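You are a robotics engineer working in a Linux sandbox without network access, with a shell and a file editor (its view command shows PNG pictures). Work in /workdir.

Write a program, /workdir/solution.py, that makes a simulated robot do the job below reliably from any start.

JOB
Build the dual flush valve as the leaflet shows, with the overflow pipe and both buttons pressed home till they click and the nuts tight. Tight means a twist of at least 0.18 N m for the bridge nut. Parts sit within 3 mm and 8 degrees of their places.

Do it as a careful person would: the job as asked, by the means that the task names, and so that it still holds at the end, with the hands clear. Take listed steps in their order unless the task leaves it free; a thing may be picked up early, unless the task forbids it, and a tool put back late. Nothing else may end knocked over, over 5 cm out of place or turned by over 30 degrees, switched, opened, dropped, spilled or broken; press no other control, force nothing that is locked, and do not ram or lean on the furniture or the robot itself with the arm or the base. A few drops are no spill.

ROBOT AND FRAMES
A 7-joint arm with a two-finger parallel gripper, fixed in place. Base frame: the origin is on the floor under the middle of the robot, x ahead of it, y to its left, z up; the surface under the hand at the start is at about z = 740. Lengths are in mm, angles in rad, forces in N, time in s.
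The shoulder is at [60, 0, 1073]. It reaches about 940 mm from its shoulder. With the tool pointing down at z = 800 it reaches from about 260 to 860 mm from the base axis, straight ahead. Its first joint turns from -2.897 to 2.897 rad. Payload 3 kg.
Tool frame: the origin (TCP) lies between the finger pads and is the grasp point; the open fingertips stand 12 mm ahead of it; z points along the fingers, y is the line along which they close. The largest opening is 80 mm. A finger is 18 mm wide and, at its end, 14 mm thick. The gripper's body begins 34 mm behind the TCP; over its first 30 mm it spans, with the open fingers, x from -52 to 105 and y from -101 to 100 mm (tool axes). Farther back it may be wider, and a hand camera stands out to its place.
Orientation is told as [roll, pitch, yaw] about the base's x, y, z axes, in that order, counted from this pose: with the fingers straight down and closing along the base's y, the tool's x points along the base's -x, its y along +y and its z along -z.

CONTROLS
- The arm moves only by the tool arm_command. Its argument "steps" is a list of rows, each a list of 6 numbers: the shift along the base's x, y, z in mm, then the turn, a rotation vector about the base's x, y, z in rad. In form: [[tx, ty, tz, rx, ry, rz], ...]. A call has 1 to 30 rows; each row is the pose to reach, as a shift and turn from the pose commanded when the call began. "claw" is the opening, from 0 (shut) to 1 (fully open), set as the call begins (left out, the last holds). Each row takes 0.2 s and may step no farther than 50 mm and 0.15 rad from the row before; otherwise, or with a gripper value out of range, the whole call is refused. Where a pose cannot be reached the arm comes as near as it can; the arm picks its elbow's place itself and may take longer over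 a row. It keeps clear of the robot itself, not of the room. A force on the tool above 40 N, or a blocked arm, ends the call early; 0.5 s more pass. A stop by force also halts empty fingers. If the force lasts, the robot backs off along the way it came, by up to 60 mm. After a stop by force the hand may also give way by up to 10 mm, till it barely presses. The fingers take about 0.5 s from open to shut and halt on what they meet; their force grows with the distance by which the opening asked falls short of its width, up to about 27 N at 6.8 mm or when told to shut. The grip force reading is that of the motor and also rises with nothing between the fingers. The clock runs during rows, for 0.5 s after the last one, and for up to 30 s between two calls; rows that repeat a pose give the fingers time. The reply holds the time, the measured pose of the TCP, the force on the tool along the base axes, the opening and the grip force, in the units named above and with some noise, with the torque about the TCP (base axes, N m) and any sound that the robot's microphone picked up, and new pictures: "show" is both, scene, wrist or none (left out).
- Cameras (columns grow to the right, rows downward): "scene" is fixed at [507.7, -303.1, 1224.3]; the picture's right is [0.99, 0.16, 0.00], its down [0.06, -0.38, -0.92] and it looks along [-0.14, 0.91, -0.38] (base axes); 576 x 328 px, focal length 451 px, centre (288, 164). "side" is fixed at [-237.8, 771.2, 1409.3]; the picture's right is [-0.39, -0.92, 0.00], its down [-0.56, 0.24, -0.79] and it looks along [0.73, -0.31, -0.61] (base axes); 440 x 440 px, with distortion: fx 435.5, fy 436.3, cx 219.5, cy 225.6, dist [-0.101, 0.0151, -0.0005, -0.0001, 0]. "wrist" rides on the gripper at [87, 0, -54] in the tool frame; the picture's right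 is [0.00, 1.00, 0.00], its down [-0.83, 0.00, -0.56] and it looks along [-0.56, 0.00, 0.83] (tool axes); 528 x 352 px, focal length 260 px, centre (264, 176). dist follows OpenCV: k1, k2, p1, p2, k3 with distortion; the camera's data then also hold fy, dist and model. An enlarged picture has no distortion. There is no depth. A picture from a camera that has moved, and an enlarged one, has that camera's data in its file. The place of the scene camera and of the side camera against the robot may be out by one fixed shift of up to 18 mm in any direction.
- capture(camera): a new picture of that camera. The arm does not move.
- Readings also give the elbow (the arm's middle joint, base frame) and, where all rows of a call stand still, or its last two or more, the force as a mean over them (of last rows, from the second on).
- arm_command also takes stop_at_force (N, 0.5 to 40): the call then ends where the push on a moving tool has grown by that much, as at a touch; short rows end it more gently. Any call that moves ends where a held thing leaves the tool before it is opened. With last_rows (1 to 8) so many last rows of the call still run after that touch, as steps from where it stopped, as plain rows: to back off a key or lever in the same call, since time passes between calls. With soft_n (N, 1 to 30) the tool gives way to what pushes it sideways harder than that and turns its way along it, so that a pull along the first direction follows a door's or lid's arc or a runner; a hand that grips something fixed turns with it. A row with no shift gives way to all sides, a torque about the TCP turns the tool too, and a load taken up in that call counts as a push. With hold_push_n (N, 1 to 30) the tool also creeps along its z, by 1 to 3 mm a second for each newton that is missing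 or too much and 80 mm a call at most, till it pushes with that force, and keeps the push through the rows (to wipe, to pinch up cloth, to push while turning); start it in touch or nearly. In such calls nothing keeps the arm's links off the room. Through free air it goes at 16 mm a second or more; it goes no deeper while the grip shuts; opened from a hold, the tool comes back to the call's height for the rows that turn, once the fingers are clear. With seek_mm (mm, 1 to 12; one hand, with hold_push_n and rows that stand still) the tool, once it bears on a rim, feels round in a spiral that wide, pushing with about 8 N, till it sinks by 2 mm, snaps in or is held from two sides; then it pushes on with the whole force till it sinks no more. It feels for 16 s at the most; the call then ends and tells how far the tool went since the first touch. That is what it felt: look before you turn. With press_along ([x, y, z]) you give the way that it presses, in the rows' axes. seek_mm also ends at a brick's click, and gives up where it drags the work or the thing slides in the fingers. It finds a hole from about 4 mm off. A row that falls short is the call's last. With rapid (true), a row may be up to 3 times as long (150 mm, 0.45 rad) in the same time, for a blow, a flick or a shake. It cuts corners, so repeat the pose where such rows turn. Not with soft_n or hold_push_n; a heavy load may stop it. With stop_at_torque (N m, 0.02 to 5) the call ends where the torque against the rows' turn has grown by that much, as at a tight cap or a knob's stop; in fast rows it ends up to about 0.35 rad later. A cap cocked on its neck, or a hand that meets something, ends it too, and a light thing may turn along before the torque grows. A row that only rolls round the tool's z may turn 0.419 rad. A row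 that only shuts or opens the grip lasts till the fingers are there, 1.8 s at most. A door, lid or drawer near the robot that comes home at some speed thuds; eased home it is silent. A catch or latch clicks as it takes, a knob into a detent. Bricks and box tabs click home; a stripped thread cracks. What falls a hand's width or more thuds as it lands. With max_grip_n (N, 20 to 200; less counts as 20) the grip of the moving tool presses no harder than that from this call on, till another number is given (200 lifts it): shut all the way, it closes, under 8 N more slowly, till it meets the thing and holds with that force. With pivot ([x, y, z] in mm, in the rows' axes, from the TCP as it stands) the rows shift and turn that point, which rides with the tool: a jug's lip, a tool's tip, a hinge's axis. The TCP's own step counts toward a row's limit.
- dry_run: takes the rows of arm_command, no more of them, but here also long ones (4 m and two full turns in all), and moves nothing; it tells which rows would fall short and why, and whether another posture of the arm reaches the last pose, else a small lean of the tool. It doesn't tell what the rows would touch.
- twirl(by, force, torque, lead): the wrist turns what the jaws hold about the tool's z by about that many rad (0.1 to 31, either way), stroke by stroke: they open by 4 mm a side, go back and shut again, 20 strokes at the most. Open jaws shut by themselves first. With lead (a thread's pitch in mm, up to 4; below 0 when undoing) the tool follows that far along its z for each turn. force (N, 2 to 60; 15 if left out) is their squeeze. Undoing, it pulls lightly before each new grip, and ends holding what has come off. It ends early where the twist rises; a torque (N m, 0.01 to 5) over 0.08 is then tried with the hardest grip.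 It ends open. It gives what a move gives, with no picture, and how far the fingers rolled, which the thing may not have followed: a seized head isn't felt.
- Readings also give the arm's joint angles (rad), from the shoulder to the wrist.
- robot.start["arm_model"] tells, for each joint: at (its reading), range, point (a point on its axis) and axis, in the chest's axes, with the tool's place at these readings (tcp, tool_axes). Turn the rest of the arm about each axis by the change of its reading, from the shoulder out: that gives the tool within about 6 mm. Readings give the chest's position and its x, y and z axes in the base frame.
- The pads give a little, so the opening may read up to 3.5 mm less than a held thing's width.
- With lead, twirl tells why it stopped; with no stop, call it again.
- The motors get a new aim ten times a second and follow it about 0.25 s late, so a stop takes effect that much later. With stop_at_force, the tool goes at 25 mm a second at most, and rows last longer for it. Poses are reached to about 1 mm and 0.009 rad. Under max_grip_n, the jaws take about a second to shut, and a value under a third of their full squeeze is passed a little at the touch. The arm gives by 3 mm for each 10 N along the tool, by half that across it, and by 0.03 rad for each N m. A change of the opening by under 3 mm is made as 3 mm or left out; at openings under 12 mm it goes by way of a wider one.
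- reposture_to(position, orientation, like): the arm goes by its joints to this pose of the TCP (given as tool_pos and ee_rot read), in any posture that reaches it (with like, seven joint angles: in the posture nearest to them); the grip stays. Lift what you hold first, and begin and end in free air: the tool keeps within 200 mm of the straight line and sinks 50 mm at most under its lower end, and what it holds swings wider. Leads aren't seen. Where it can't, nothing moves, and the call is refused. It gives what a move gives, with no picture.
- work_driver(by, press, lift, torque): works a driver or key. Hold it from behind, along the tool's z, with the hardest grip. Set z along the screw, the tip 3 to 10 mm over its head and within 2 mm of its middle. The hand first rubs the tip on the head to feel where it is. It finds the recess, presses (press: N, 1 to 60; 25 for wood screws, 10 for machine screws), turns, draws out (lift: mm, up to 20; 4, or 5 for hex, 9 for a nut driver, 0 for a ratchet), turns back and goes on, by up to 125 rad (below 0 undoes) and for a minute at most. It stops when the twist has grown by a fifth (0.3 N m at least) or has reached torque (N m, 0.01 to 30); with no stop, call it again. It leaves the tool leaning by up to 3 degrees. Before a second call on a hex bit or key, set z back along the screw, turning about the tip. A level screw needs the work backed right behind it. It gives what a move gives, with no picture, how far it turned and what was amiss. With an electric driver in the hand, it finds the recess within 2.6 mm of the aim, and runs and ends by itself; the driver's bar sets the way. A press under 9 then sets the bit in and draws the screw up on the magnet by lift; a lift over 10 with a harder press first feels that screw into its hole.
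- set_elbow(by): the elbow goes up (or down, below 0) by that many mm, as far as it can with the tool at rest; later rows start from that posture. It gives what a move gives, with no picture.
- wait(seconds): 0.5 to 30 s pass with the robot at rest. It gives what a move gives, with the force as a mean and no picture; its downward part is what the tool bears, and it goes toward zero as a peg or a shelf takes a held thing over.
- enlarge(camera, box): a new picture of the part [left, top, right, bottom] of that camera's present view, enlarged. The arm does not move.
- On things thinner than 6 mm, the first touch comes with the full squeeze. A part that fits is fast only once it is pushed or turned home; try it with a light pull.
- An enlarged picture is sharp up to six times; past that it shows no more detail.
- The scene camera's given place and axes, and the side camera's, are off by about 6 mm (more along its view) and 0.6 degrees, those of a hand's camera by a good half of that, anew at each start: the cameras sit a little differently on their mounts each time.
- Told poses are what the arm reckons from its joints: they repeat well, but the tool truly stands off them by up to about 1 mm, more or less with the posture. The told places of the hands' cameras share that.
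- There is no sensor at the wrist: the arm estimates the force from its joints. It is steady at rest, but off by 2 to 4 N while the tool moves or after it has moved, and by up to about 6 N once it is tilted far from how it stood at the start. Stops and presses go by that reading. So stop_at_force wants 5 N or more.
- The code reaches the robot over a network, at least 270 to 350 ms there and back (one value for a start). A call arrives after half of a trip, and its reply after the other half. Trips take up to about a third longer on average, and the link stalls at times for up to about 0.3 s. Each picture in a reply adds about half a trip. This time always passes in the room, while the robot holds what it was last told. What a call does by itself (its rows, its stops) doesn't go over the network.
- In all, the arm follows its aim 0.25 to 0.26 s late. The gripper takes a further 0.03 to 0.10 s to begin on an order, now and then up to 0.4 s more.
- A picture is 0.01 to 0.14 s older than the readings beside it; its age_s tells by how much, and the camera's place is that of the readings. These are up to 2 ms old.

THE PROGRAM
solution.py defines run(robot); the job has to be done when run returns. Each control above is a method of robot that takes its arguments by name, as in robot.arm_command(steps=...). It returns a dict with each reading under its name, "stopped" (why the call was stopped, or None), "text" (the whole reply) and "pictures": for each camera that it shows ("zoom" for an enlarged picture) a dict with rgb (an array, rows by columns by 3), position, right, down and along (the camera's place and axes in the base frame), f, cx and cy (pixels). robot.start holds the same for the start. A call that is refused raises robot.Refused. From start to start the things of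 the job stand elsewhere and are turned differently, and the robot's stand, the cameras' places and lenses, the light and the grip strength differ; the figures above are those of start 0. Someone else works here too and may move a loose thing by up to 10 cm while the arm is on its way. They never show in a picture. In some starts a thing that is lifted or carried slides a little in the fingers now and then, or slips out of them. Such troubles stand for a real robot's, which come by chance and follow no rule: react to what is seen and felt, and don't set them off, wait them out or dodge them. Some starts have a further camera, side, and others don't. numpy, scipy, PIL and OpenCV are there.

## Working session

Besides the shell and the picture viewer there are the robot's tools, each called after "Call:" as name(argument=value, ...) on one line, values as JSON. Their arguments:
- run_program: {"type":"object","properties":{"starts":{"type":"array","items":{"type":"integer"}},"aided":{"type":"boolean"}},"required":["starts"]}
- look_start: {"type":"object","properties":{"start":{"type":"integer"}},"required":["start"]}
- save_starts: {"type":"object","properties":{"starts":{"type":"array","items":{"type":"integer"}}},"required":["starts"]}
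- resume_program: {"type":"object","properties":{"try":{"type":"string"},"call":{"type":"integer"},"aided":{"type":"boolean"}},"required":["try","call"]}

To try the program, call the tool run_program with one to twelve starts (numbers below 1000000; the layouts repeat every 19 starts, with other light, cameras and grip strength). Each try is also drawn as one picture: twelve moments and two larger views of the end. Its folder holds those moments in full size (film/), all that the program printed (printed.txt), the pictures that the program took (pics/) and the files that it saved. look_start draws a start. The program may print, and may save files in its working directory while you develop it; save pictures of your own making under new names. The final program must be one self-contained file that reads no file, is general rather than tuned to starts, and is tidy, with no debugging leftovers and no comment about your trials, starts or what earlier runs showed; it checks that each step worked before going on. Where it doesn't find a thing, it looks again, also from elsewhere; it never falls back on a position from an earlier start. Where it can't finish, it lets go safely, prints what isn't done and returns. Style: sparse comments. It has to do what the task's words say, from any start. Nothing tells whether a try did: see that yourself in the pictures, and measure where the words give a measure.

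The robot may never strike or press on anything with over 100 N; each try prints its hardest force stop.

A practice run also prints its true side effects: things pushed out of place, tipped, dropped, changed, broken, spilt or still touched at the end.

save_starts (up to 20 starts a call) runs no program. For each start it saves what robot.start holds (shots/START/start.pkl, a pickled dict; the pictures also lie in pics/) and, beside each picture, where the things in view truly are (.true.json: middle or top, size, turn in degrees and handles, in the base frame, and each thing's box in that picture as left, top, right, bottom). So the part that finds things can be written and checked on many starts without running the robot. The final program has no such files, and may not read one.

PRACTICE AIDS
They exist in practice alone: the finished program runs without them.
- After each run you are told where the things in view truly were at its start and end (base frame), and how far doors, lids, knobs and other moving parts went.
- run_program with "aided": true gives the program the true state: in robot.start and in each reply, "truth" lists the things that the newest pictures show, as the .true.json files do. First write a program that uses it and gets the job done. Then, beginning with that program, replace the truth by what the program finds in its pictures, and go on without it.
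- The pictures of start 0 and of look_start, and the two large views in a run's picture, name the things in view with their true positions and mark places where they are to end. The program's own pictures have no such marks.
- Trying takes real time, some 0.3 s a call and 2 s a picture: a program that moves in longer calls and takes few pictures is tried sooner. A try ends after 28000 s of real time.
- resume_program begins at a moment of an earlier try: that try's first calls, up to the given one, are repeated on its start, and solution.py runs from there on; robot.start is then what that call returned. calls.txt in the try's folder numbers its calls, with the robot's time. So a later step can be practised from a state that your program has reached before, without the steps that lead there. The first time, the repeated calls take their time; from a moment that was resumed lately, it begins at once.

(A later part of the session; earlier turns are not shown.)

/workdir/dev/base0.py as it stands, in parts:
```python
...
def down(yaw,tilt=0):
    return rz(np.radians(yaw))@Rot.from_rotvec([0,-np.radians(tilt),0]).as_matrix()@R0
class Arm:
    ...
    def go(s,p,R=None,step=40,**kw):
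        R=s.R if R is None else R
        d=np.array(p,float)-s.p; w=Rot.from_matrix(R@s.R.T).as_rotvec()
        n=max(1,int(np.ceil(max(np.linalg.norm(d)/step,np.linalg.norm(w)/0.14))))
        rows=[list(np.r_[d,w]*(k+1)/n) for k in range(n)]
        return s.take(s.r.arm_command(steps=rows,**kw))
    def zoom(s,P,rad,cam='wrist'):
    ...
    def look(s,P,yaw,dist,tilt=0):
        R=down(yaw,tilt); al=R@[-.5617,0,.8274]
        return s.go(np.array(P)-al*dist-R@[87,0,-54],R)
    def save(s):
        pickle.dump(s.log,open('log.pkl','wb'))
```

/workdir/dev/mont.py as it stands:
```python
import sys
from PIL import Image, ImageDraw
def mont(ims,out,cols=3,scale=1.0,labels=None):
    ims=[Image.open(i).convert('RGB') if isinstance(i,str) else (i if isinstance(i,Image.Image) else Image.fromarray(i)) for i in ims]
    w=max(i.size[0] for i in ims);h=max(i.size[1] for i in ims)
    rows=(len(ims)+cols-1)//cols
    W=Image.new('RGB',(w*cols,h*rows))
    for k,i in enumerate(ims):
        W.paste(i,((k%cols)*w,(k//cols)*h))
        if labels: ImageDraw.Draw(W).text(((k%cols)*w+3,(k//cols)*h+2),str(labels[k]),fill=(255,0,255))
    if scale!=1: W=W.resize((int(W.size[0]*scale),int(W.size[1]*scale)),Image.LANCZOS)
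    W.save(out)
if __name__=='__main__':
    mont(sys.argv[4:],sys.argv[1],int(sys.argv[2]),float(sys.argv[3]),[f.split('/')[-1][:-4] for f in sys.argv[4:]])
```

View /workdir/v1.png

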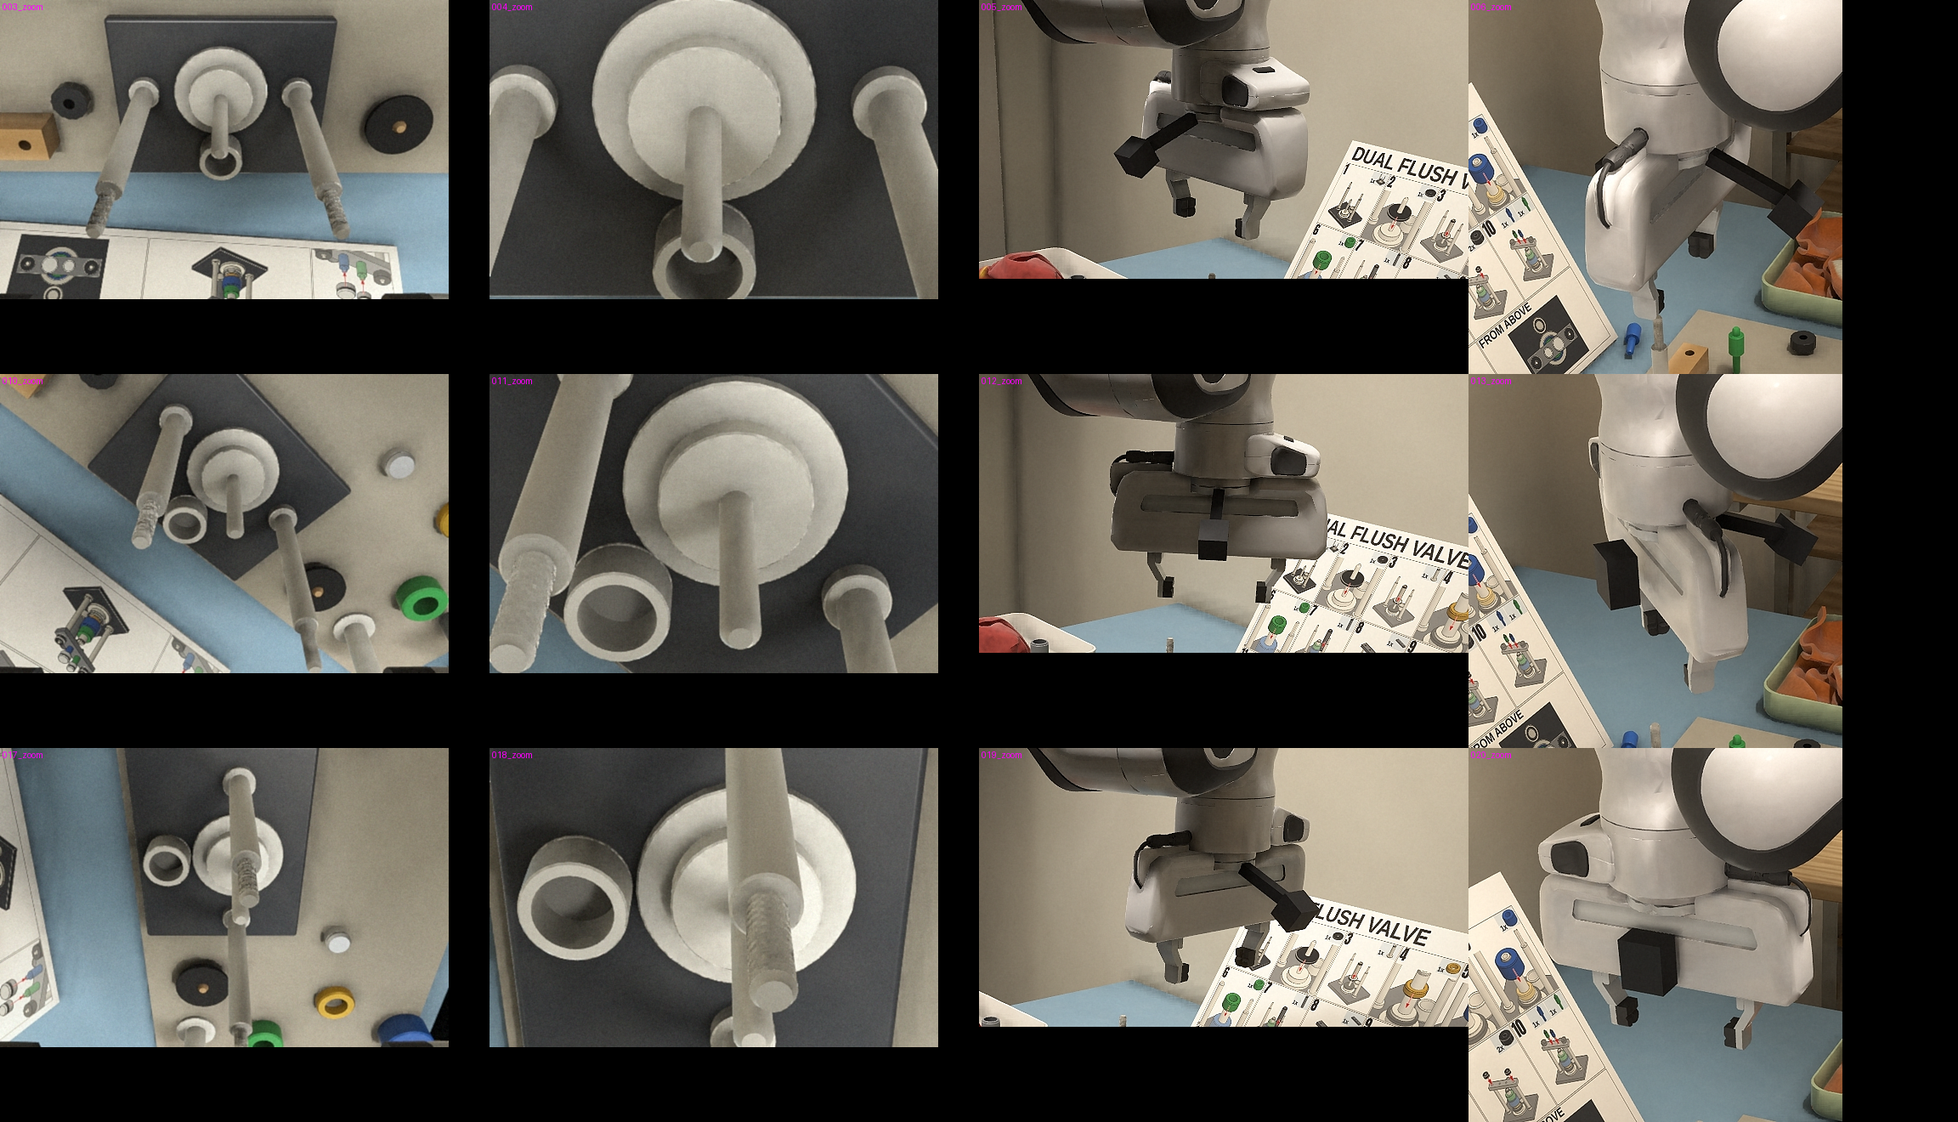

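```bash
cd /workdir; python3 - <<'E'
import pickle,glob
for s in list(range(27))+[38,39,40,1000,1001,1002,5000,5001]:
    d=pickle.load(open(f'shots/{s}/start.pkl','rb'))
    print(s,[(k,v['rgb'].shape[:2],v['f'],v['cx'],v['cy'],'dist' in v) for k,v in d['pictures'].items()], d['pictures']['scene']['position'], d['ee_rot'])
E
cat dev/base0.py - > solution.py <<'E'
def run(robot):
    a=Arm(robot)
    T=robot.start['truth']
    print(type(T), str(T)[:600])
    things=T['things'] if isinstance(T,dict) and 'things' in T else T
    seen=set()
    for t in things:
        key=(t['name'],tuple(t['centre']))
        if key in seen or 'flush valve' in t['name'] or 'towel' in t['name']: continue
        seen.add(key)
        P=np.array(t['centre']); rad=max(t['size'])*0.6+4
        az=np.degrees(np.arctan2(P[1],P[0]-60))
        for yaw,tilt in ((az,20),(az+55,0),(az-55,0)):
            a.go(a.p*[1,1,0]+[0,0,max(a.p[2],960)])
            R=down(yaw,tilt); al=R@[-.5617,0,.8274]
            dist=(940+54-P[2])/-al[2] if tilt==0 else (940+24-P[2])/-al[2]
            a.look(P,yaw,dist,tilt)
            r=a.zoom(P,rad); r['name']=t['name']; r['thing']=t
    a.save()
E
```

```text
0 [('scene', (328, 576), 450.6, 288.0, 164.0, False), ('wrist', (352, 528), 259.9, 264.0, 176.0, False), ('side', (440, 440), 435.5, 219.5, 225.6, True)] [ 507.7 -303.1 1224.3] [0.0, 0.0, 0.0]
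1 [('scene', (328, 576), 450.6, 288.0, 164.0, False), ('wrist', (352, 528), 259.9, 264.0, 176.0, False), ('side', (440, 440), 535.5, 219.5, 225.6, True)] [ 484.9 -231.2 1268.3] [0.0, 0.0, 0.0]
2 [('scene', (328, 576), 450.6, 288.0, 164.0, False), ('wrist', (352, 528), 259.9, 264.0, 176.0, False), ('side', (440, 440), 407.1, 219.5, 225.6, True)] [ 607.9 -637.8 1201.9] [0.002, 0.0, 0.0]
3 [('scene', (328, 576), 450.6, 288.0, 164.0, False), ('wrist', (352, 528), 259.9, 264.0, 176.0, False), ('side', (440, 440), 375.0, 219.5, 225.6, True)] [ 758.5 -323.4 1051.8] [0.0, 0.0, 0.0]
4 [('scene', (328, 576), 448.8, 288.0, 164.0, False), ('wrist', (352, 528), 259.9, 264.0, 176.0, False), ('side', (440, 440), 380.3, 219.5, 225.6, True)] [ 543.6 -430.7 1145.9] [0.0, 0.0, 0.0]
5 [('scene', (328, 576), 450.6, 288.0, 164.0, False), ('wrist', (352, 528), 259.9, 264.0, 176.0, False), ('side', (440, 440), 364.1, 219.5, 225.6, True)] [ 560.3 -482.4 1064.3] [0.0, 0.0, 0.0]
6 [('scene', (328, 576), 450.6, 288.0, 164.0, False), ('wrist', (352, 528), 259.9, 264.0, 176.0, False), ('side', (440, 440), 388.9, 219.5, 225.6, True)] [ 592.6 -623.7 1345.3] [0.0, 0.0, 0.0]
7 [('scene', (328, 576), 446.2, 288.0, 164.0, False), ('wrist', (352, 528), 259.9, 264.0, 176.0, False), ('side', (440, 440), 535.5, 219.5, 225.6, True)] [ 105.7 -663.3 1124.5] [0.0, 0.0, 0.0]
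8 [('scene', (328, 576), 450.6, 288.0, 164.0, False), ('wrist', (352, 528), 259.9, 264.0, 176.0, False), ('side', (440, 440), 489.7, 219.5, 225.6, True)] [ 516.4 -682.3 1128.4] [-0.002, 0.002, -0.001]
9 [('scene', (328, 576), 450.6, 288.0, 164.0, False), ('wrist', (352, 528), 259.9, 264.0, 176.0, False), ('side', (440, 440), 535.5, 219.5, 225.6, True)] [ 621.1 -297.  1269.8] [0.001, 0.0, 0.0]
10 [('scene', (328, 576), 450.6, 288.0, 164.0, False), ('wrist', (352, 528), 259.9, 264.0, 176.0, False), ('side', (440, 440), 535.5, 219.5, 225.6, True)] [-779.5  682.7 1211. ] [0.0, 0.0, 0.0]
11 [('scene', (328, 576), 450.6, 288.0, 164.0, False), ('wrist', (352, 528), 259.9, 264.0, 176.0, False), ('side', (440, 440), 414.7, 219.5, 225.6, True)] [ 576.8 -249.8 1187.6] [0.0, 0.0, 0.0]
12 [('scene', (328, 576), 450.6, 288.0, 164.0, False), ('wrist', (352, 528), 259.9, 264.0, 176.0, False), ('side', (440, 440), 535.5, 219.5, 225.6, True)] [ 490.8 -325.8 1053.6] [-0.002, 0.002, 0.002]
13 [('scene', (328, 576), 450.6, 288.0, 164.0, False), ('wrist', (352, 528), 259.9, 264.0, 176.0, False), ('side', (440, 440), 535.5, 219.5, 225.6, True)] [ 440.  -298.9 1218.4] [0.002, 0.002, 0.002]
14 [('scene', (328, 576), 450.6, 288.0, 164.0, False), ('wrist', (352, 528), 259.9, 264.0, 176.0, False), ('side', (440, 440), 405.7, 219.5, 225.6, True)] [ 483.8 -419.9 1071.3] [0.0, 0.0, 0.0]
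15 [('scene', (328, 576), 431.1, 288.0, 164.0, False), ('wrist', (352, 528), 259.9, 264.0, 176.0, False), ('side', (440, 440), 535.5, 219.5, 225.6, True)] [-281.8  752.  1182.4] [0.0, 0.0, 0.0]
16 [('scene', (328, 576), 450.6, 288.0, 164.0, False), ('wrist', (352, 528), 259.9, 264.0, 176.0, False), ('side', (440, 440), 461.3, 219.5, 225.6, True)] [ 434.1 -446.3 1256.5] [0.0, 0.002, -0.002]
17 [('scene', (328, 576), 450.6, 288.0, 164.0, False), ('wrist', (352, 528), 259.9, 264.0, 176.0, False), ('side', (440, 440), 535.5, 219.5, 225.6, True)] [ 249.2 -415.4 1168. ] [0.0, 0.0, 0.0]
18 [('scene', (328, 576), 450.6, 288.0, 164.0, False), ('wrist', (352, 528), 259.9, 264.0, 176.0, False), ('side', (440, 440), 388.9, 219.5, 225.6, True)] [-492.9  555.3 1130.7] [0.0, 0.002, 0.0]
19 [('scene', (328, 576), 450.6, 288.0, 164.0, False), ('wrist', (352, 528), 259.9, 264.0, 176.0, False), ('side', (440, 440), 535.5, 219.5, 225.6, True)] [ 680.8 -278.8 1164.3] [0.001, -0.001, -0.002]
20 [('scene', (328, 576), 450.6, 288.0, 164.0, False), ('wrist', (352, 528), 259.9, 264.0, 176.0, False), ('side', (440, 440), 411.2, 219.5, 225.6, True)] [ 501.8 -358.5 1123. ] [0.0, -0.002, 0.002]
21 [('scene', (328, 576), 450.6, 288.0, 164.0, False), ('wrist', (352, 528), 259.9, 264.0, 176.0, False), ('side', (440, 440), 506.1, 219.5, 225.6, True)] [-375.8  577.3 1060.4] [0.0, 0.0, 0.0]
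22 [('scene', (328, 576), 450.6, 288.0, 164.0, False), ('wrist', (352, 528), 259.9, 264.0, 176.0, False), ('side', (440, 440), 406.9, 219.5, 225.6, True)] [ 662.5 -333.  1111.8] [0.002, 0.0, 0.0]
23 [('scene', (328, 576), 450.6, 288.0, 164.0, False), ('wrist', (352, 528), 259.9, 264.0, 176.0, False), ('side', (440, 440), 367.4, 219.5, 225.6, True)] [-317.1  717.7 1106. ] [0.0, 0.0, 0.0]
24 [('scene', (328, 576), 450.6, 288.0, 164.0, False), ('wrist', (352, 528), 259.9, 264.0, 176.0, False), ('side', (440, 440), 535.5, 219.5, 225.6, True)] [-252.7  733.6 1120. ] [0.0, 0.0, 0.0]
25 [('scene', (328, 576), 450.6, 288.0, 164.0, False), ('wrist', (352, 528), 259.9, 264.0, 176.0, False), ('side', (440, 440), 489.4, 219.5, 225.6, True)] [ 639.  -312.1 1094. ] [0.0, 0.0, 0.0]
26 [('scene', (328, 576), 448.9, 288.0, 164.0, False), ('wrist', (352, 528), 259.9, 264.0, 176.0, False), ('side', (440, 440), 406.3, 219.5, 225.6, True)] [ 117.   627.6 1231.2] [0.0, 0.0, 0.002]
38 [('scene', (328, 576), 450.6, 288.0, 164.0, False), ('wrist', (352, 528), 259.9, 264.0, 176.0, False), ('side', (440, 440), 400.5, 219.5, 225.6, True)] [ 711.2 -268.  1195.6] [0.0, -0.002, -0.002]
39 [('scene', (328, 576), 450.6, 288.0, 164.0, False), ('wrist', (352, 528), 259.9, 264.0, 176.0, False), ('side', (440, 440), 531.1, 219.5, 225.6, True)] [ 501.2 -351.9 1062.4] [0.0, 0.0, -0.001]
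40 [('scene', (328, 576), 434.2, 288.0, 164.0, False), ('wrist', (352, 528), 259.9, 264.0, 176.0, False), ('side', (440, 440), 392.0, 219.5, 225.6, True)] [ 391.  -290.9 1196.6] [0.0, 0.0, 0.0]
1000 [('scene', (328, 576), 427.0, 288.0, 164.0, False), ('wrist', (352, 528), 259.9, 264.0, 176.0, False), ('side', (440, 440), 535.5, 219.5, 225.6, True)] [-467.6  519.8 1141.4] [-0.002, 0.003, 0.002]
1001 [('scene', (328, 576), 450.6, 288.0, 164.0, False), ('wrist', (352, 528), 259.9, 264.0, 176.0, False), ('side', (440, 440), 427.1, 219.5, 225.6, True)] [ 410.1 -287.4 1256.5] [0.0, 0.0, -0.002]
1002 [('scene', (328, 576), 450.6, 288.0, 164.0, False), ('wrist', (352, 528), 259.9, 264.0, 176.0, False), ('side', (440, 440), 535.5, 219.5, 225.6, True)] [-353.2  351.8 1065.2] [0.0, -0.002, -0.002]
5000 [('scene', (328, 576), 429.8, 288.0, 164.0, False), ('wrist', (352, 528), 259.9, 264.0, 176.0, False), ('side', (440, 440), 535.5, 219.5, 225.6, True)] [ 757.8 -270.7 1206.8] [0.0, 0.0, 0.0]
5001 [('scene', (328, 576), 450.6, 288.0, 164.0, False), ('wrist', (352, 528), 259.9, 264.0, 176.0, False), ('side', (440, 440), 433.0, 219.5, 225.6, True)] [ 484.6 -452.8 1078.7] [0.0, 0.0, 0.0]
```

Call:
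run_program(starts=[0,1], aided=true)

```text
start 0: the program ran to its end; ended at 167 s after 117 calls; force stops 0; side effects: none; picture: runs/006_start0/film.png
truly, at the start (base frame, mm): flush seal middle [402.0, 699.0, 761.0], turned -45.0 degrees; lift tube middle [356.0, 759.0, 789.0], turned -45.0 degrees; ballast ring middle [289.0, 626.0, 754.0], turned 140.0 degrees; large float middle [202.0, 603.0, 762.0], turned -135.0 degrees; small float middle [302.0, 712.0, 759.0], turned 77.0 degrees; valve bridge middle [494.0, 330.0, 755.0], turned -77.0 degrees; green push rod middle [633.0, 421.0, 777.0], turned -177.0 degrees; blue push rod middle [739.0, 500.0, 748.0], turned 65.0 degrees; overflow pipe middle [260.0, 748.0, 801.0], turned -45.0 degrees; bridge nut middle [569.0, 505.0, 756.0], turned -126.0 degrees; small flush button middle [353.0, 576.0, 756.0], turned -78.0 degrees; bridge nut middle [646.0, 338.0, 756.0], turned 24.0 degrees; large flush button middle [486.0, 454.0, 756.0], turned -136.0 degrees; flush valve board middle [441.0, 540.0, 758.0], turned -45.0 degrees; flush valve stand middle [488.0, 587.0, 831.0], turned -45.0 degrees
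truly, at the end (base frame, mm): flush seal middle [402.0, 699.0, 761.0], turned -45.0 degrees; lift tube middle [356.0, 759.0, 789.0], turned -45.0 degrees; ballast ring middle [289.0, 626.0, 754.0], turned 140.0 degrees; large float middle [202.0, 603.0, 762.0], turned -135.0 degrees; small float middle [302.0, 712.0, 759.0], turned 77.0 degrees; valve bridge middle [494.0, 330.0, 755.0], turned -77.0 degrees; green push rod middle [633.0, 421.0, 777.0], turned -177.0 degrees; blue push rod middle [739.0, 500.0, 748.0], turned 65.0 degrees; overflow pipe middle [260.0, 748.0, 801.0], turned -45.0 degrees; bridge nut middle [569.0, 505.0, 756.0], turned -126.0 degrees; small flush button middle [353.0, 576.0, 756.0], turned -78.0 degrees; bridge nut middle [646.0, 338.0, 756.0], turned 24.0 degrees; large flush button middle [486.0, 454.0, 756.0], turned -136.0 degrees; flush valve board middle [441.0, 540.0, 758.0], turned -45.0 degrees; flush valve stand middle [488.0, 587.0, 831.0], turned -45.0 degrees; flush valve leaflet middle [690.0, 734.0, 873.0], turned -50.0 degrees
<class 'list'> [{'name': 'flush seal', 'centre': [402.0, 699.0, 761.0], 'size': [52.0, 52.0, 5.0], 'yaw': -45.0, 'tilt': 0, 'foot_top_z': [759.0, 764.0]}, {'name': 'lift tube', 'centre': [356.0, 759.0, 789.0], 'size': [42.0, 42.0, 80.0], 'yaw': -45.0, 'tilt': 0, 'foot_top_z': [749.0, 829.0]}, {'name': 'ballast ring', 'centre': [289.0, 626.0, 754.0], 'size': [38.0, 38.0, 11.0], 'yaw': 140.0, 'tilt': 0, 'foot_top_z': [749.0, 760.0]}, {'name': 'large float', 'centre': [202.0, 603.0, 762.0], 'size': [50.0, 50.0, 26.0], 'yaw': -135.0, 'tilt': 0, 'foot_top_z': [749.0, 775.0]}, {'name': 'small float', 'centre': [30

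start 1: the program ran to its end; ended at 167 s after 117 calls; force stops 0; side effects: none; picture: runs/006_start1/film.png
truly, at the start (base frame, mm): flush seal middle [190.0, 699.0, 761.0], turned -45.0 degrees; lift tube middle [201.0, 848.0, 756.0], turned 130.0 degrees; ballast ring middle [104.0, 650.0, 754.0], turned -76.0 degrees; large float middle [120.0, 479.0, 762.0], turned 74.0 degrees; small float middle [-9.0, 568.0, 757.0], turned -157.0 degrees; valve bridge middle [281.0, 322.0, 755.0], turned 126.0 degrees; green push rod middle [478.0, 363.0, 777.0], turned 139.0 degrees; blue push rod middle [209.0, 764.0, 768.0], turned -52.0 degrees; overflow pipe middle [48.0, 748.0, 801.0], turned -45.0 degrees; bridge nut middle [275.0, 452.0, 756.0], turned 158.0 degrees; small flush button middle [436.0, 551.0, 751.0], turned -35.0 degrees; bridge nut middle [61.0, 519.0, 756.0], turned -120.0 degrees; large flush button middle [514.0, 412.0, 756.0], turned -132.0 degrees; flush valve board middle [228.0, 540.0, 758.0], turned -45.0 degrees; flush valve stand middle [276.0, 587.0, 831.0], turned -45.0 degrees
truly, at the end (base frame, mm): flush seal middle [190.0, 699.0, 761.0], turned -45.0 degrees; lift tube middle [201.0, 848.0, 756.0], turned 130.0 degrees; ballast ring middle [104.0, 650.0, 754.0], turned -76.0 degrees; large float middle [120.0, 479.0, 762.0], turned 74.0 degrees; small float middle [-9.0, 568.0, 757.0], turned -157.0 degrees; valve bridge middle [281.0, 322.0, 755.0], turned 126.0 degrees; green push rod middle [478.0, 363.0, 777.0], turned 139.0 degrees; blue push rod middle [209.0, 764.0, 768.0], turned -52.0 degrees; overflow pipe middle [48.0, 748.0, 801.0], turned -45.0 degrees; bridge nut middle [275.0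, 452.0, 756.0], turned 158.0 degrees; small flush button middle [436.0, 551.0, 751.0], turned -35.0 degrees; bridge nut middle [61.0, 519.0, 756.0], turned -120.0 degrees; large flush button middle [514.0, 412.0, 756.0], turned -132.0 degrees; flush valve stand middle [276.0, 587.0, 831.0], turned -45.0 degrees; flush valve board middle [228.0, 540.0, 758.0], turned -45.0 degrees; apricot towel middle [535.0, 201.0, 759.0], its own corners [[410.0, 203.0, 747.0], [543.0, 77.0, 747.0], [659.0, 211.0, 792.0], [542.0, 338.0, 747.0]], 30% lying open
<class 'list'> [{'name': 'flush seal', 'centre': [190.0, 699.0, 761.0], 'size': [52.0, 52.0, 5.0], 'yaw': -45.0, 'tilt': 0, 'foot_top_z': [759.0, 764.0]}, {'name': 'lift tube', 'centre': [201.0, 848.0, 756.0], 'size': [42.0, 42.0, 80.0], 'yaw': 130.0, 'tilt': 97, 'foot_top_z': [721.0, 790.0]}, {'name': 'ballast ring', 'centre': [104.0, 650.0, 754.0], 'size': [38.0, 38.0, 11.0], 'yaw': -76.0, 'tilt': 0, 'foot_top_z': [749.0, 760.0]}, {'name': 'large float', 'centre': [120.0, 479.0, 762.0], 'size': [50.0, 50.0, 26.0], 'yaw': 74.0, 'tilt': 0, 'foot_top_z': [749.0, 775.0]}, {'name': 'small float', 'centre': [-9.
```

```bash
cd /workdir; python3 - <<'E'
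import pickle,sys
sys.path.insert(0,'dev')
from mont import mont
L=[r for r in pickle.load(open('runs/006_start0/log.pkl','rb')) if 'name' in r]
ims=[r['pictures']['zoom']['rgb'][:,60:468] for r in L[::3]]
L1=[r for r in pickle.load(open('runs/006_start1/log.pkl','rb')) if 'name' in r]
sel=[r for r in L1 if r['thing']['tilt']]
ims+=[r['pictures']['zoom']['rgb'][:,60:468] for r in [sel[i] for i in (0,1,2,3,6,7,8)]]
mont(ims,'v1.png',5,0.95)
E
```

```text
(no output)
```

View /workdir/v1.png

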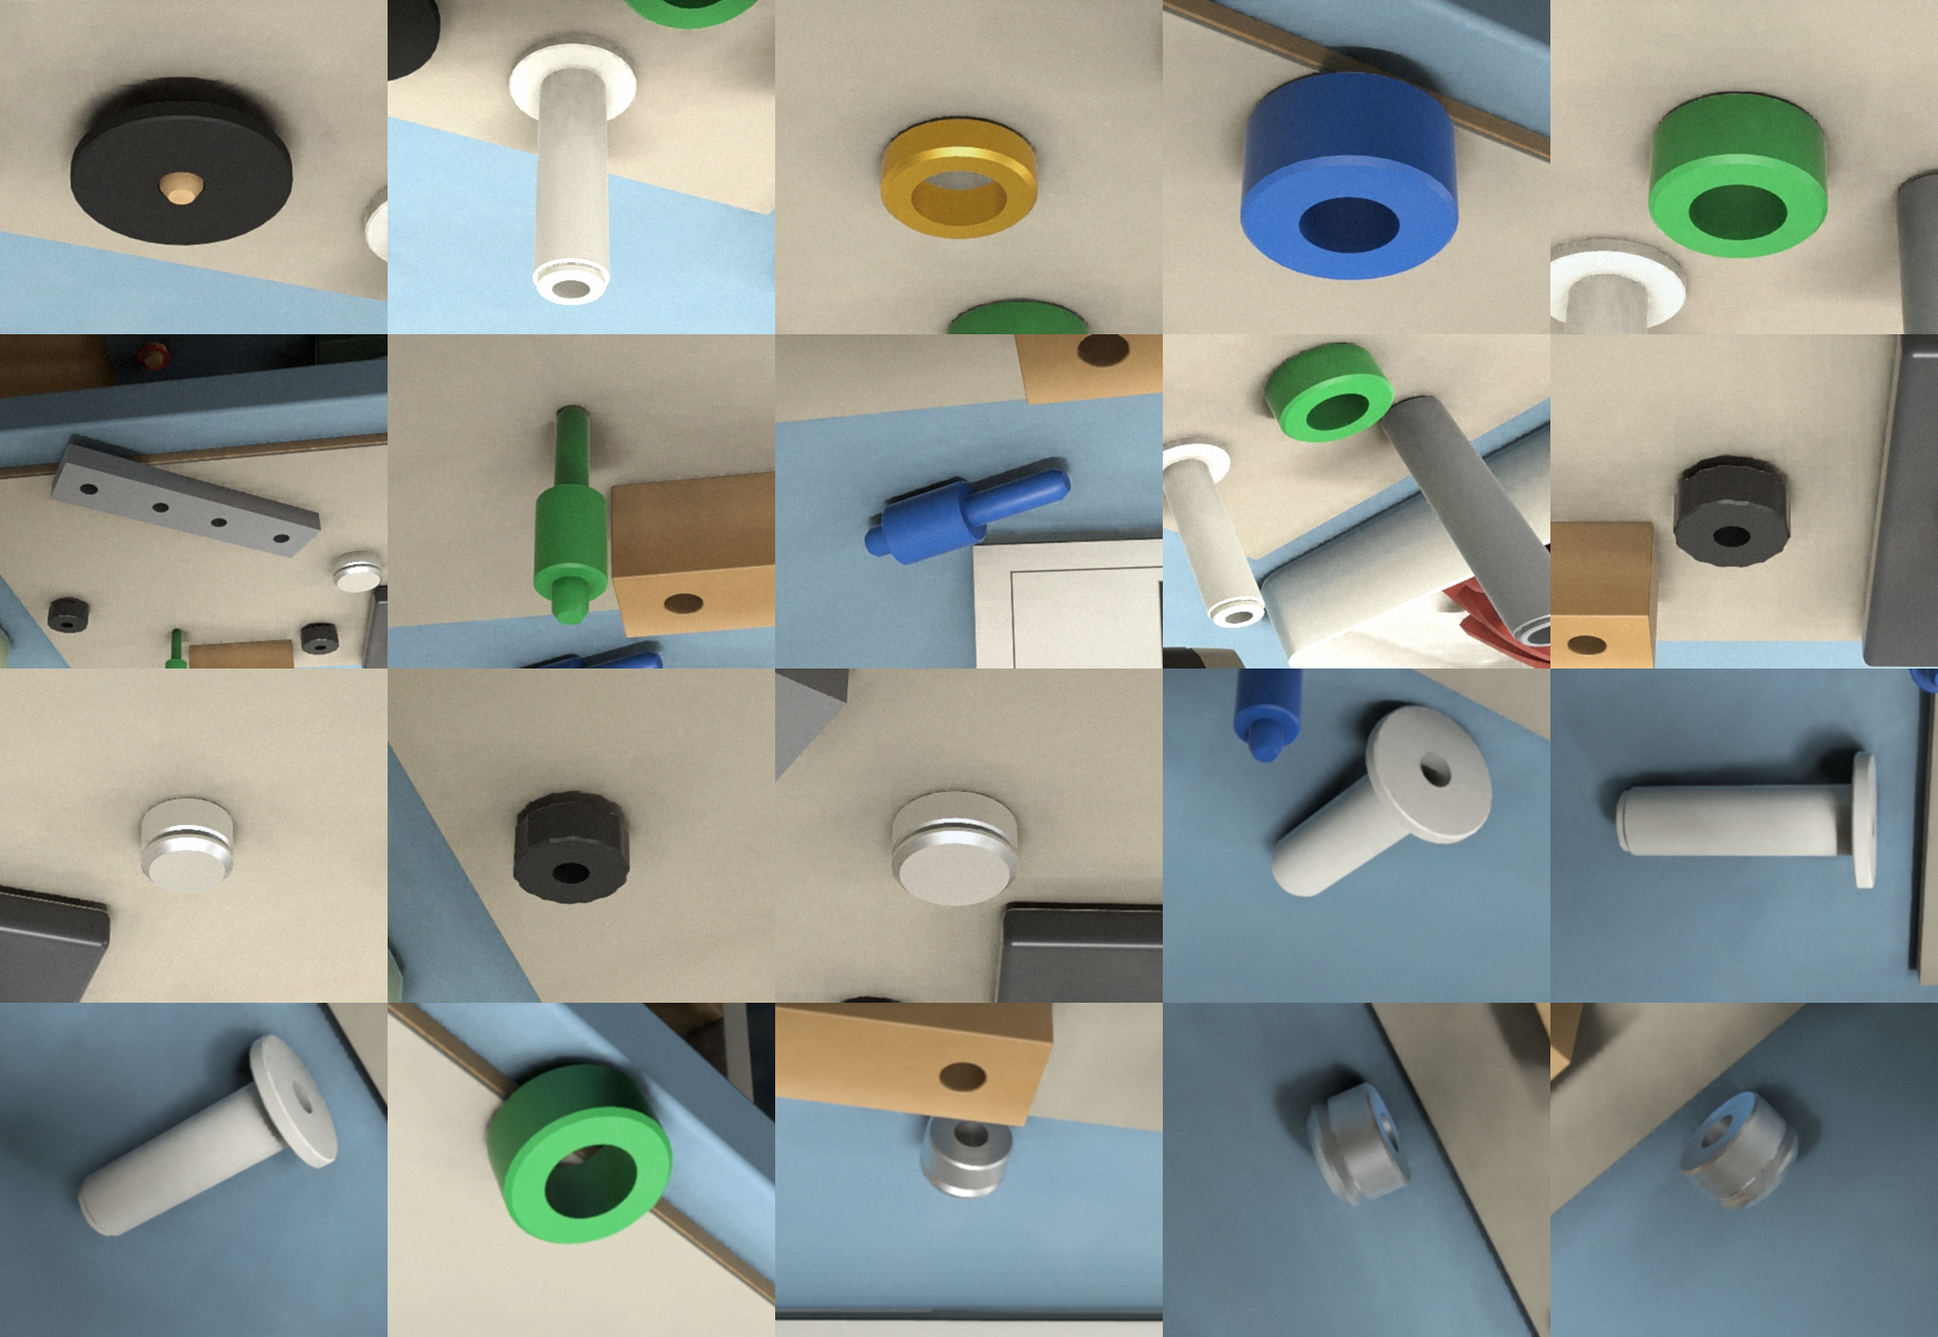

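```bash
cd /workdir; python3 - <<'E'
import pickle,sys
sys.path.insert(0,'dev')
from mont import mont
from PIL import Image
L1=[r for r in pickle.load(open('runs/006_start1/log.pkl','rb')) if 'name' in r]
L=[r for r in pickle.load(open('runs/006_start0/log.pkl','rb')) if 'name' in r]
def g(L,n,k): return [r for r in L if r['name']==n][k]['pictures']['zoom']['rgb']
def c(a,x0,y0,w,h): return Image.fromarray(a[y0:y0+h,x0:x0+w]).resize((600,int(600*h/w)),Image.BICUBIC)
ims=[c(g(L1,'lift tube',1),100,70,330,220),c(g(L,'lift tube',0),170,230,180,120),c(g(L,'blue push rod',0),130,90,270,180),
c(g(L,'large flush button',0),130,100,240,160),c(g(L,'bridge nut',0),130,100,240,160),c(g(L,'flush seal',0),100,60,330,220),
g(L,'overflow pipe',1),g(L1,'overflow pipe',0),g(L,'valve bridge',1)]
mont(ims,'v1.png',3,1)
E
```

```text
(no output)
```

View /workdir/v1.png

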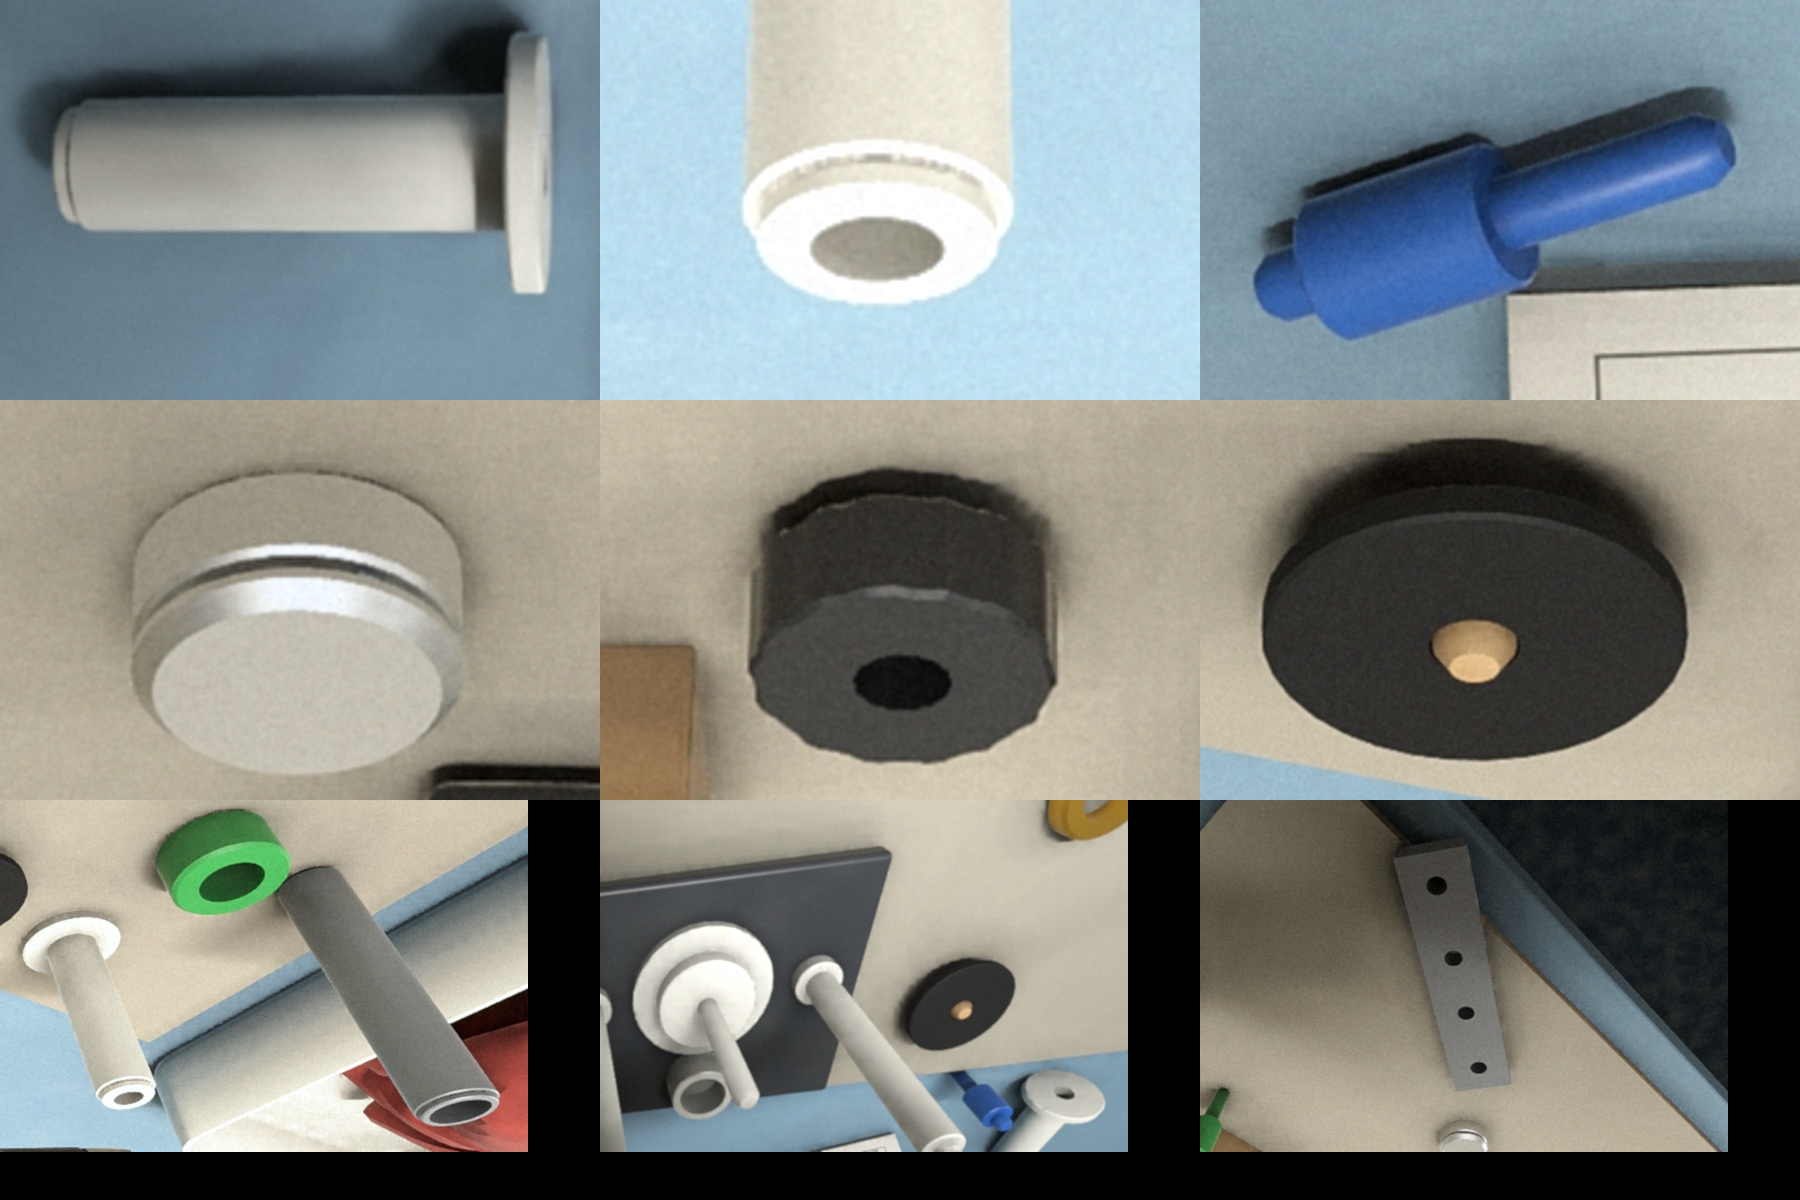

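```bash
cd /workdir; cat > dev/measure.py <<'E'
import numpy as np, cv2, pickle, sys
from scipy.spatial.transform import Rotation as Rot
from scipy.optimize import least_squares
sys.path.insert(0,'/workdir/dev')
from mont import mont
def rv(w): return Rot.from_rotvec(w).as_matrix()
class View:
    def __init__(s,pic):
        s.rgb=pic['rgb']; im=cv2.GaussianBlur(s.rgb.astype(np.float32),(0,0),0.8)
        s.gx=cv2.Sobel(im,-1,1,0)/8; s.gy=cv2.Sobel(im,-1,0,1)/8
        s.C0=np.array(pic['position']); A=np.array([pic['right'],pic['down'],pic['along']]); u,_,v=np.linalg.svd(A); s.A0=u@v
        s.f=pic['f']; s.c=np.array([pic['cx'],pic['cy']])-0.5; s.set(np.zeros(6))
    def set(s,cal): s.C=s.C0+cal[:3]@s.A0; s.A=rv(cal[3:6]).T@s.A0
    def px(s,X):
        q=(X-s.C)@s.A.T; return s.f*q[...,:2]/q[...,2:]+s.c
def samples(lathes,C,n=40):
    P=[];T=[];W=[]
    for cx,cy,prof in lathes:
        prof=np.array(prof,float); o=np.array([cx,cy,0]); c=C-o
        ph=np.arange(n)*2*np.pi/n
        for r,z in prof:
            if r>0:
                P.append(np.c_[r*np.cos(ph),r*np.sin(ph),z+0*ph]+o);T.append(np.c_[-np.sin(ph),np.cos(ph),0*ph])
        for (r0,z0),(r1,z1) in zip(prof[:-1],prof[1:]):
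            if abs(z1-z0)<1e-6 or z1<z0: continue
            k=(r0+(r1-r0)/(z1-z0)*(c[2]-z0))/np.hypot(*c[:2]); k=np.clip(k,-1,1)
            t=(np.arange(10)+.5)/10
            for sg in(1,-1):
                a=np.arctan2(c[1],c[0])+sg*np.arccos(k); e=np.array([np.cos(a),np.sin(a),0])
                p0=r0*e+[0,0,z0];p1=r1*e+[0,0,z1]
                P.append(p0+t[:,None]*(p1-p0)+o);T.append(np.tile((p1-p0)/np.linalg.norm(p1-p0),(10,1)))
    return np.vstack(P),np.vstack(T)
def visible(lathes,P,C):
    d=C-P; d/=np.linalg.norm(d,axis=1)[:,None]; t=np.r_[np.arange(.5,10,.5),np.arange(10,200,2)]
    X=P[:,None]+t[None,:,None]*d[:,None]; ok=np.ones(len(P),bool)
    for cx,cy,prof in lathes:
        m=np.zeros((2000,400),np.uint8); pr=np.array(prof,float)
        cv2.fillPoly(m,[np.round((pr+[0,10])*10).astype(np.int32)],1); m=cv2.erode(m,np.ones((5,5)))
        i=np.clip((X[...,2]+10)*10,0,1999).round().astype(int); j=np.clip(np.hypot(X[...,0]-cx,X[...,1]-cy)*10,0,399).round().astype(int)
        ok&=~m[i,j].any(1).astype(bool)
    return ok
def match(v,uv,n,L):
    s=np.arange(-L-1,L+2); xy=(uv[:,None]+s[None,:,None]*n[:,None]).astype(np.float32)
    gx=cv2.remap(v.gx,xy[...,0],xy[...,1],cv2.INTER_LINEAR);gy=cv2.remap(v.gy,xy[...,0],xy[...,1],cv2.INTER_LINEAR)
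    gn=np.linalg.norm(gx*n[:,None,0:1]+gy*n[:,None,1:2],axis=2);gt=np.linalg.norm(-gx*n[:,None,1:2]+gy*n[:,None,0:1],axis=2)
    m=gn[:,1:-1]; pk=(m>=gn[:,:-2])&(m>=gn[:,2:])&(m>2.5*gt[:,1:-1])&(m>3)
    sc=pk*m/(m+10)*np.exp(-.5*(s[1:-1]/(.6*L))**2); k=sc.argmax(1); i=np.arange(len(k))
    a,b,c=gn[i,k],gn[i,k+1],gn[i,k+2]
    off=s[k+1]+np.clip(.5*(a-c)/np.minimum(a-2*b+c,-1e-3),-.5,.5)
    return off,(sc[i,k]>0)*b/(b+10)
def solve(views,model,par,sig,Ls=(16,12,8,6,4,3,3),out=None,nv=0.25):
    names=list(par); x0=np.array([par[k] for k in names],float); sg=np.array([sig.get(k,2.) for k in names])
    x0=np.r_[x0,np.zeros(3*len(views))]; sg=np.r_[sg,nv*np.ones(3*len(views))]; x=x0.copy()
    def geo(x,vi):
        d=dict(zip(names,x)); v=views[vi]; cal=np.array([d[k] for k in('tx','ty','tz','rx','ry','rz')]); cal[:3]+=x[len(names)+3*vi:][:3]; v.set(cal)
        la=model(d); p=np.array([d['x'],d['y'],d['z']]); R=rv([d.get('ax',0),d.get('ay',0),0])@rv([0,0,d.get('yaw',0)])
        C=(v.C-p)@R; P,T=samples(la,C); return la,C,P,P@R.T+p,T@R.T
    for L in Ls:
        M=[]
        for vi,v in enumerate(views):
            la,C,P,X,T=geo(x,vi); uv=v.px(X); t=v.px(X+.05*T)-uv; t/=np.linalg.norm(t,axis=1)[:,None]; n=np.c_[-t[:,1],t[:,0]]
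            ok=visible(la,P,C)&(uv>2).all(1)&(uv<np.array(v.rgb.shape[1::-1])-3).all(1)
            off,w=match(v,uv,n,L); M.append((ok&(w>0),uv+off[:,None]*n,n,w,ok))
        def res(x):
            r=[]
            for vi,v in enumerate(views):
                ok,tg,n,w,_=M[vi]; e=((v.px(geo(x,vi)[3])-tg)*n).sum(1)[ok]; c=L/5
                r.append(np.sign(e)*c*np.sqrt(np.log1p((e/c)**2))*w[ok])
            return np.r_[np.concatenate(r),(x-x0)/sg]
        x=least_squares(res,x,x_scale=sg,max_nfev=6).x
    ims=[]
    for vi,v in enumerate(views):
        uv=v.px(geo(x,vi)[3]); im=cv2.resize(v.rgb,None,fx=2,fy=2,interpolation=cv2.INTER_CUBIC)
        for u,o,o2 in zip(uv,M[vi][0],M[vi][4]):
            if o2: cv2.circle(im,tuple(int(round(a)) for a in (u*2+.5)*16),24,(255,0,0) if o else (255,0,255),-1,cv2.LINE_AA,4)
        ims.append(im)
    e=np.concatenate([((v.px(geo(x,vi)[3])-M[vi][1])*M[vi][2]).sum(1)[M[vi][0]] for vi,v in enumerate(views)])
    print('n',len(e),'mad',np.median(abs(e)).round(2),'viewshift',np.abs(x[len(names):]).max().round(2))
    return dict(zip(names,x)),ims
CS=dict(tx=3,ty=3,tz=3,rx=.006,ry=.006,rz=.006)
def show(d): print({k:round(float(v),4 if k in('rx','ry','rz','yaw','ax','ay') else 2) for k,v in d.items()})
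E
cat > dev/m1.py <<'E'
from measure import *
L=[r for r in pickle.load(open('/workdir/runs/005_start0/log.pkl','rb')) if r.get('cam')=='wrist']
V=[View(r['pictures']['zoom']) for r in L]
def tri(pairs):
    A=0;b=0
    for v,uv in pairs:
        d=np.r_[(np.array(uv)-v.c)/v.f,1]@v.A; d/=np.linalg.norm(d); M=np.eye(3)-np.outer(d,d); A=A+M;b=b+M@v.C
    return np.linalg.solve(A,b)
def loc(X): return ((X-[488,587,749])@rv([0,0,-np.pi/4])).round(1)
k=1/.85
def P(i,x,y): return V[[0,1,None,None,2,3,None,None,4,5][i]],((x-(i%4)*489.6)*k,(y-(i//4)*374)*k)
print('stem top',loc(tri([P(1,703,250),P(5,739,637)])))
print('socket top',loc(tri([P(1,704,271),P(5,615,616),P(9,572,912)])))
print('stud top',loc(tri([P(0,96,230),P(5,511,658),P(9,770,995)])))
print('shoulder',loc(tri([P(0,109,189),P(5,533,568),P(9,767,902)])))
print('stem foot',loc(tri([P(1,704,120),P(5,737,503)])))
print('disc',loc(tri([P(1,704,101),P(5,736,487)])))
print('collar',loc(tri([P(0,143,92),P(4,175,418),P(8,239,783)])))
print('corner',loc(tri([P(0,336,18),P(4,350,490)])))
E
cd dev; python3 m1.py
```

```text
stem top [  2.5 -10.5 101.1]
socket top [ 2.2 41.3 36.9]
stud top [ 57.1  -9.9 165.4]
shoulder [ 57.9 -10.2 136.2]
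stem foot [  2.9 -11.8  33.8]
disc [  2.9 -11.8  22.1]
collar [ 58.3 -11.1  22.8]
corner [-76.  -62.5  13. ]
```

```bash
cd /workdir/dev; cat > m1.py <<'E'
from measure import *
L=[r for r in pickle.load(open('/workdir/runs/005_start0/log.pkl','rb')) if r.get('cam')=='wrist']
V=[View(r['pictures']['zoom']) for r in L]
par=dict(tx=0,ty=0,tz=0,rx=0,ry=0,rz=0,x=488-8.5+2.8,y=587-8.5-1,z=749,yaw=-np.pi/4,r1=32,z1=20,r2=22,z2=32,rs=5,zs=100,rs2=3,cs=3,px=55,rc=10,zc=22,rp=7,zp=136,rt=4,zt=165,rt2=3,sy=52,ro=16,ri=12.3,zo=36)
def model(d):
    g=type('o',(),d); zb=12
    pil=[(0,zb),(g.rc,zb),(g.rc,g.zc),(g.rp,g.zc),(g.rp,g.zp),(g.rt,g.zp),(g.rt,g.zt-1),(g.rt2,g.zt),(0,g.zt)]
    return [(0,0,[(0,zb),(g.r1,zb),(g.r1,g.z1),(g.r2,g.z1),(g.r2,g.z2),(g.rs,g.z2),(g.rs,g.zs-g.cs),(g.rs2,g.zs),(0,g.zs)]),
      (g.px,0,pil),(-g.px,0,pil),(0,g.sy,[(g.ri,zb),(g.ro,zb),(g.ro,g.zo),(g.ri,g.zo)])]
sig=dict(CS,yaw=.02,z=.3,zt=.1,x=5,y=5)
d,ims=solve(V,model,par,sig,Ls=(24,20,16,12,10,8,6,4,3,3))
show(d); mont([ims[i] for i in (0,1,3,5)],'/workdir/v1.png',2,.85)
pickle.dump(d,open('stand.pkl','wb'))
E
time python3 m1.py
```

```text
n 6516 mad 0.32 viewshift 0.14
{'tx': 2.9, 'ty': -1.66, 'tz': -3.3, 'rx': 0.0035, 'ry': 0.0014, 'rz': -0.0009, 'x': 479.01, 'y': 578.07, 'z': 748.98, 'yaw': -0.7847, 'r1': 34.66, 'z1': 16.65, 'r2': 23.28, 'z2': 26.8, 'rs': 5.14, 'zs': 98.9, 'rs2': 3.11, 'cs': 3.07, 'px': 57.16, 'rc': 11.33, 'zc': 18.78, 'rp': 7.17, 'zp': 133.81, 'rt': 3.95, 'zt': 164.99, 'rt2': 3.05, 'sy': 53.01, 'ro': 16.88, 'ri': 12.57, 'zo': 31.22}
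real	0m51.211s
user	0m56.891s
sys	0m0.292s
```

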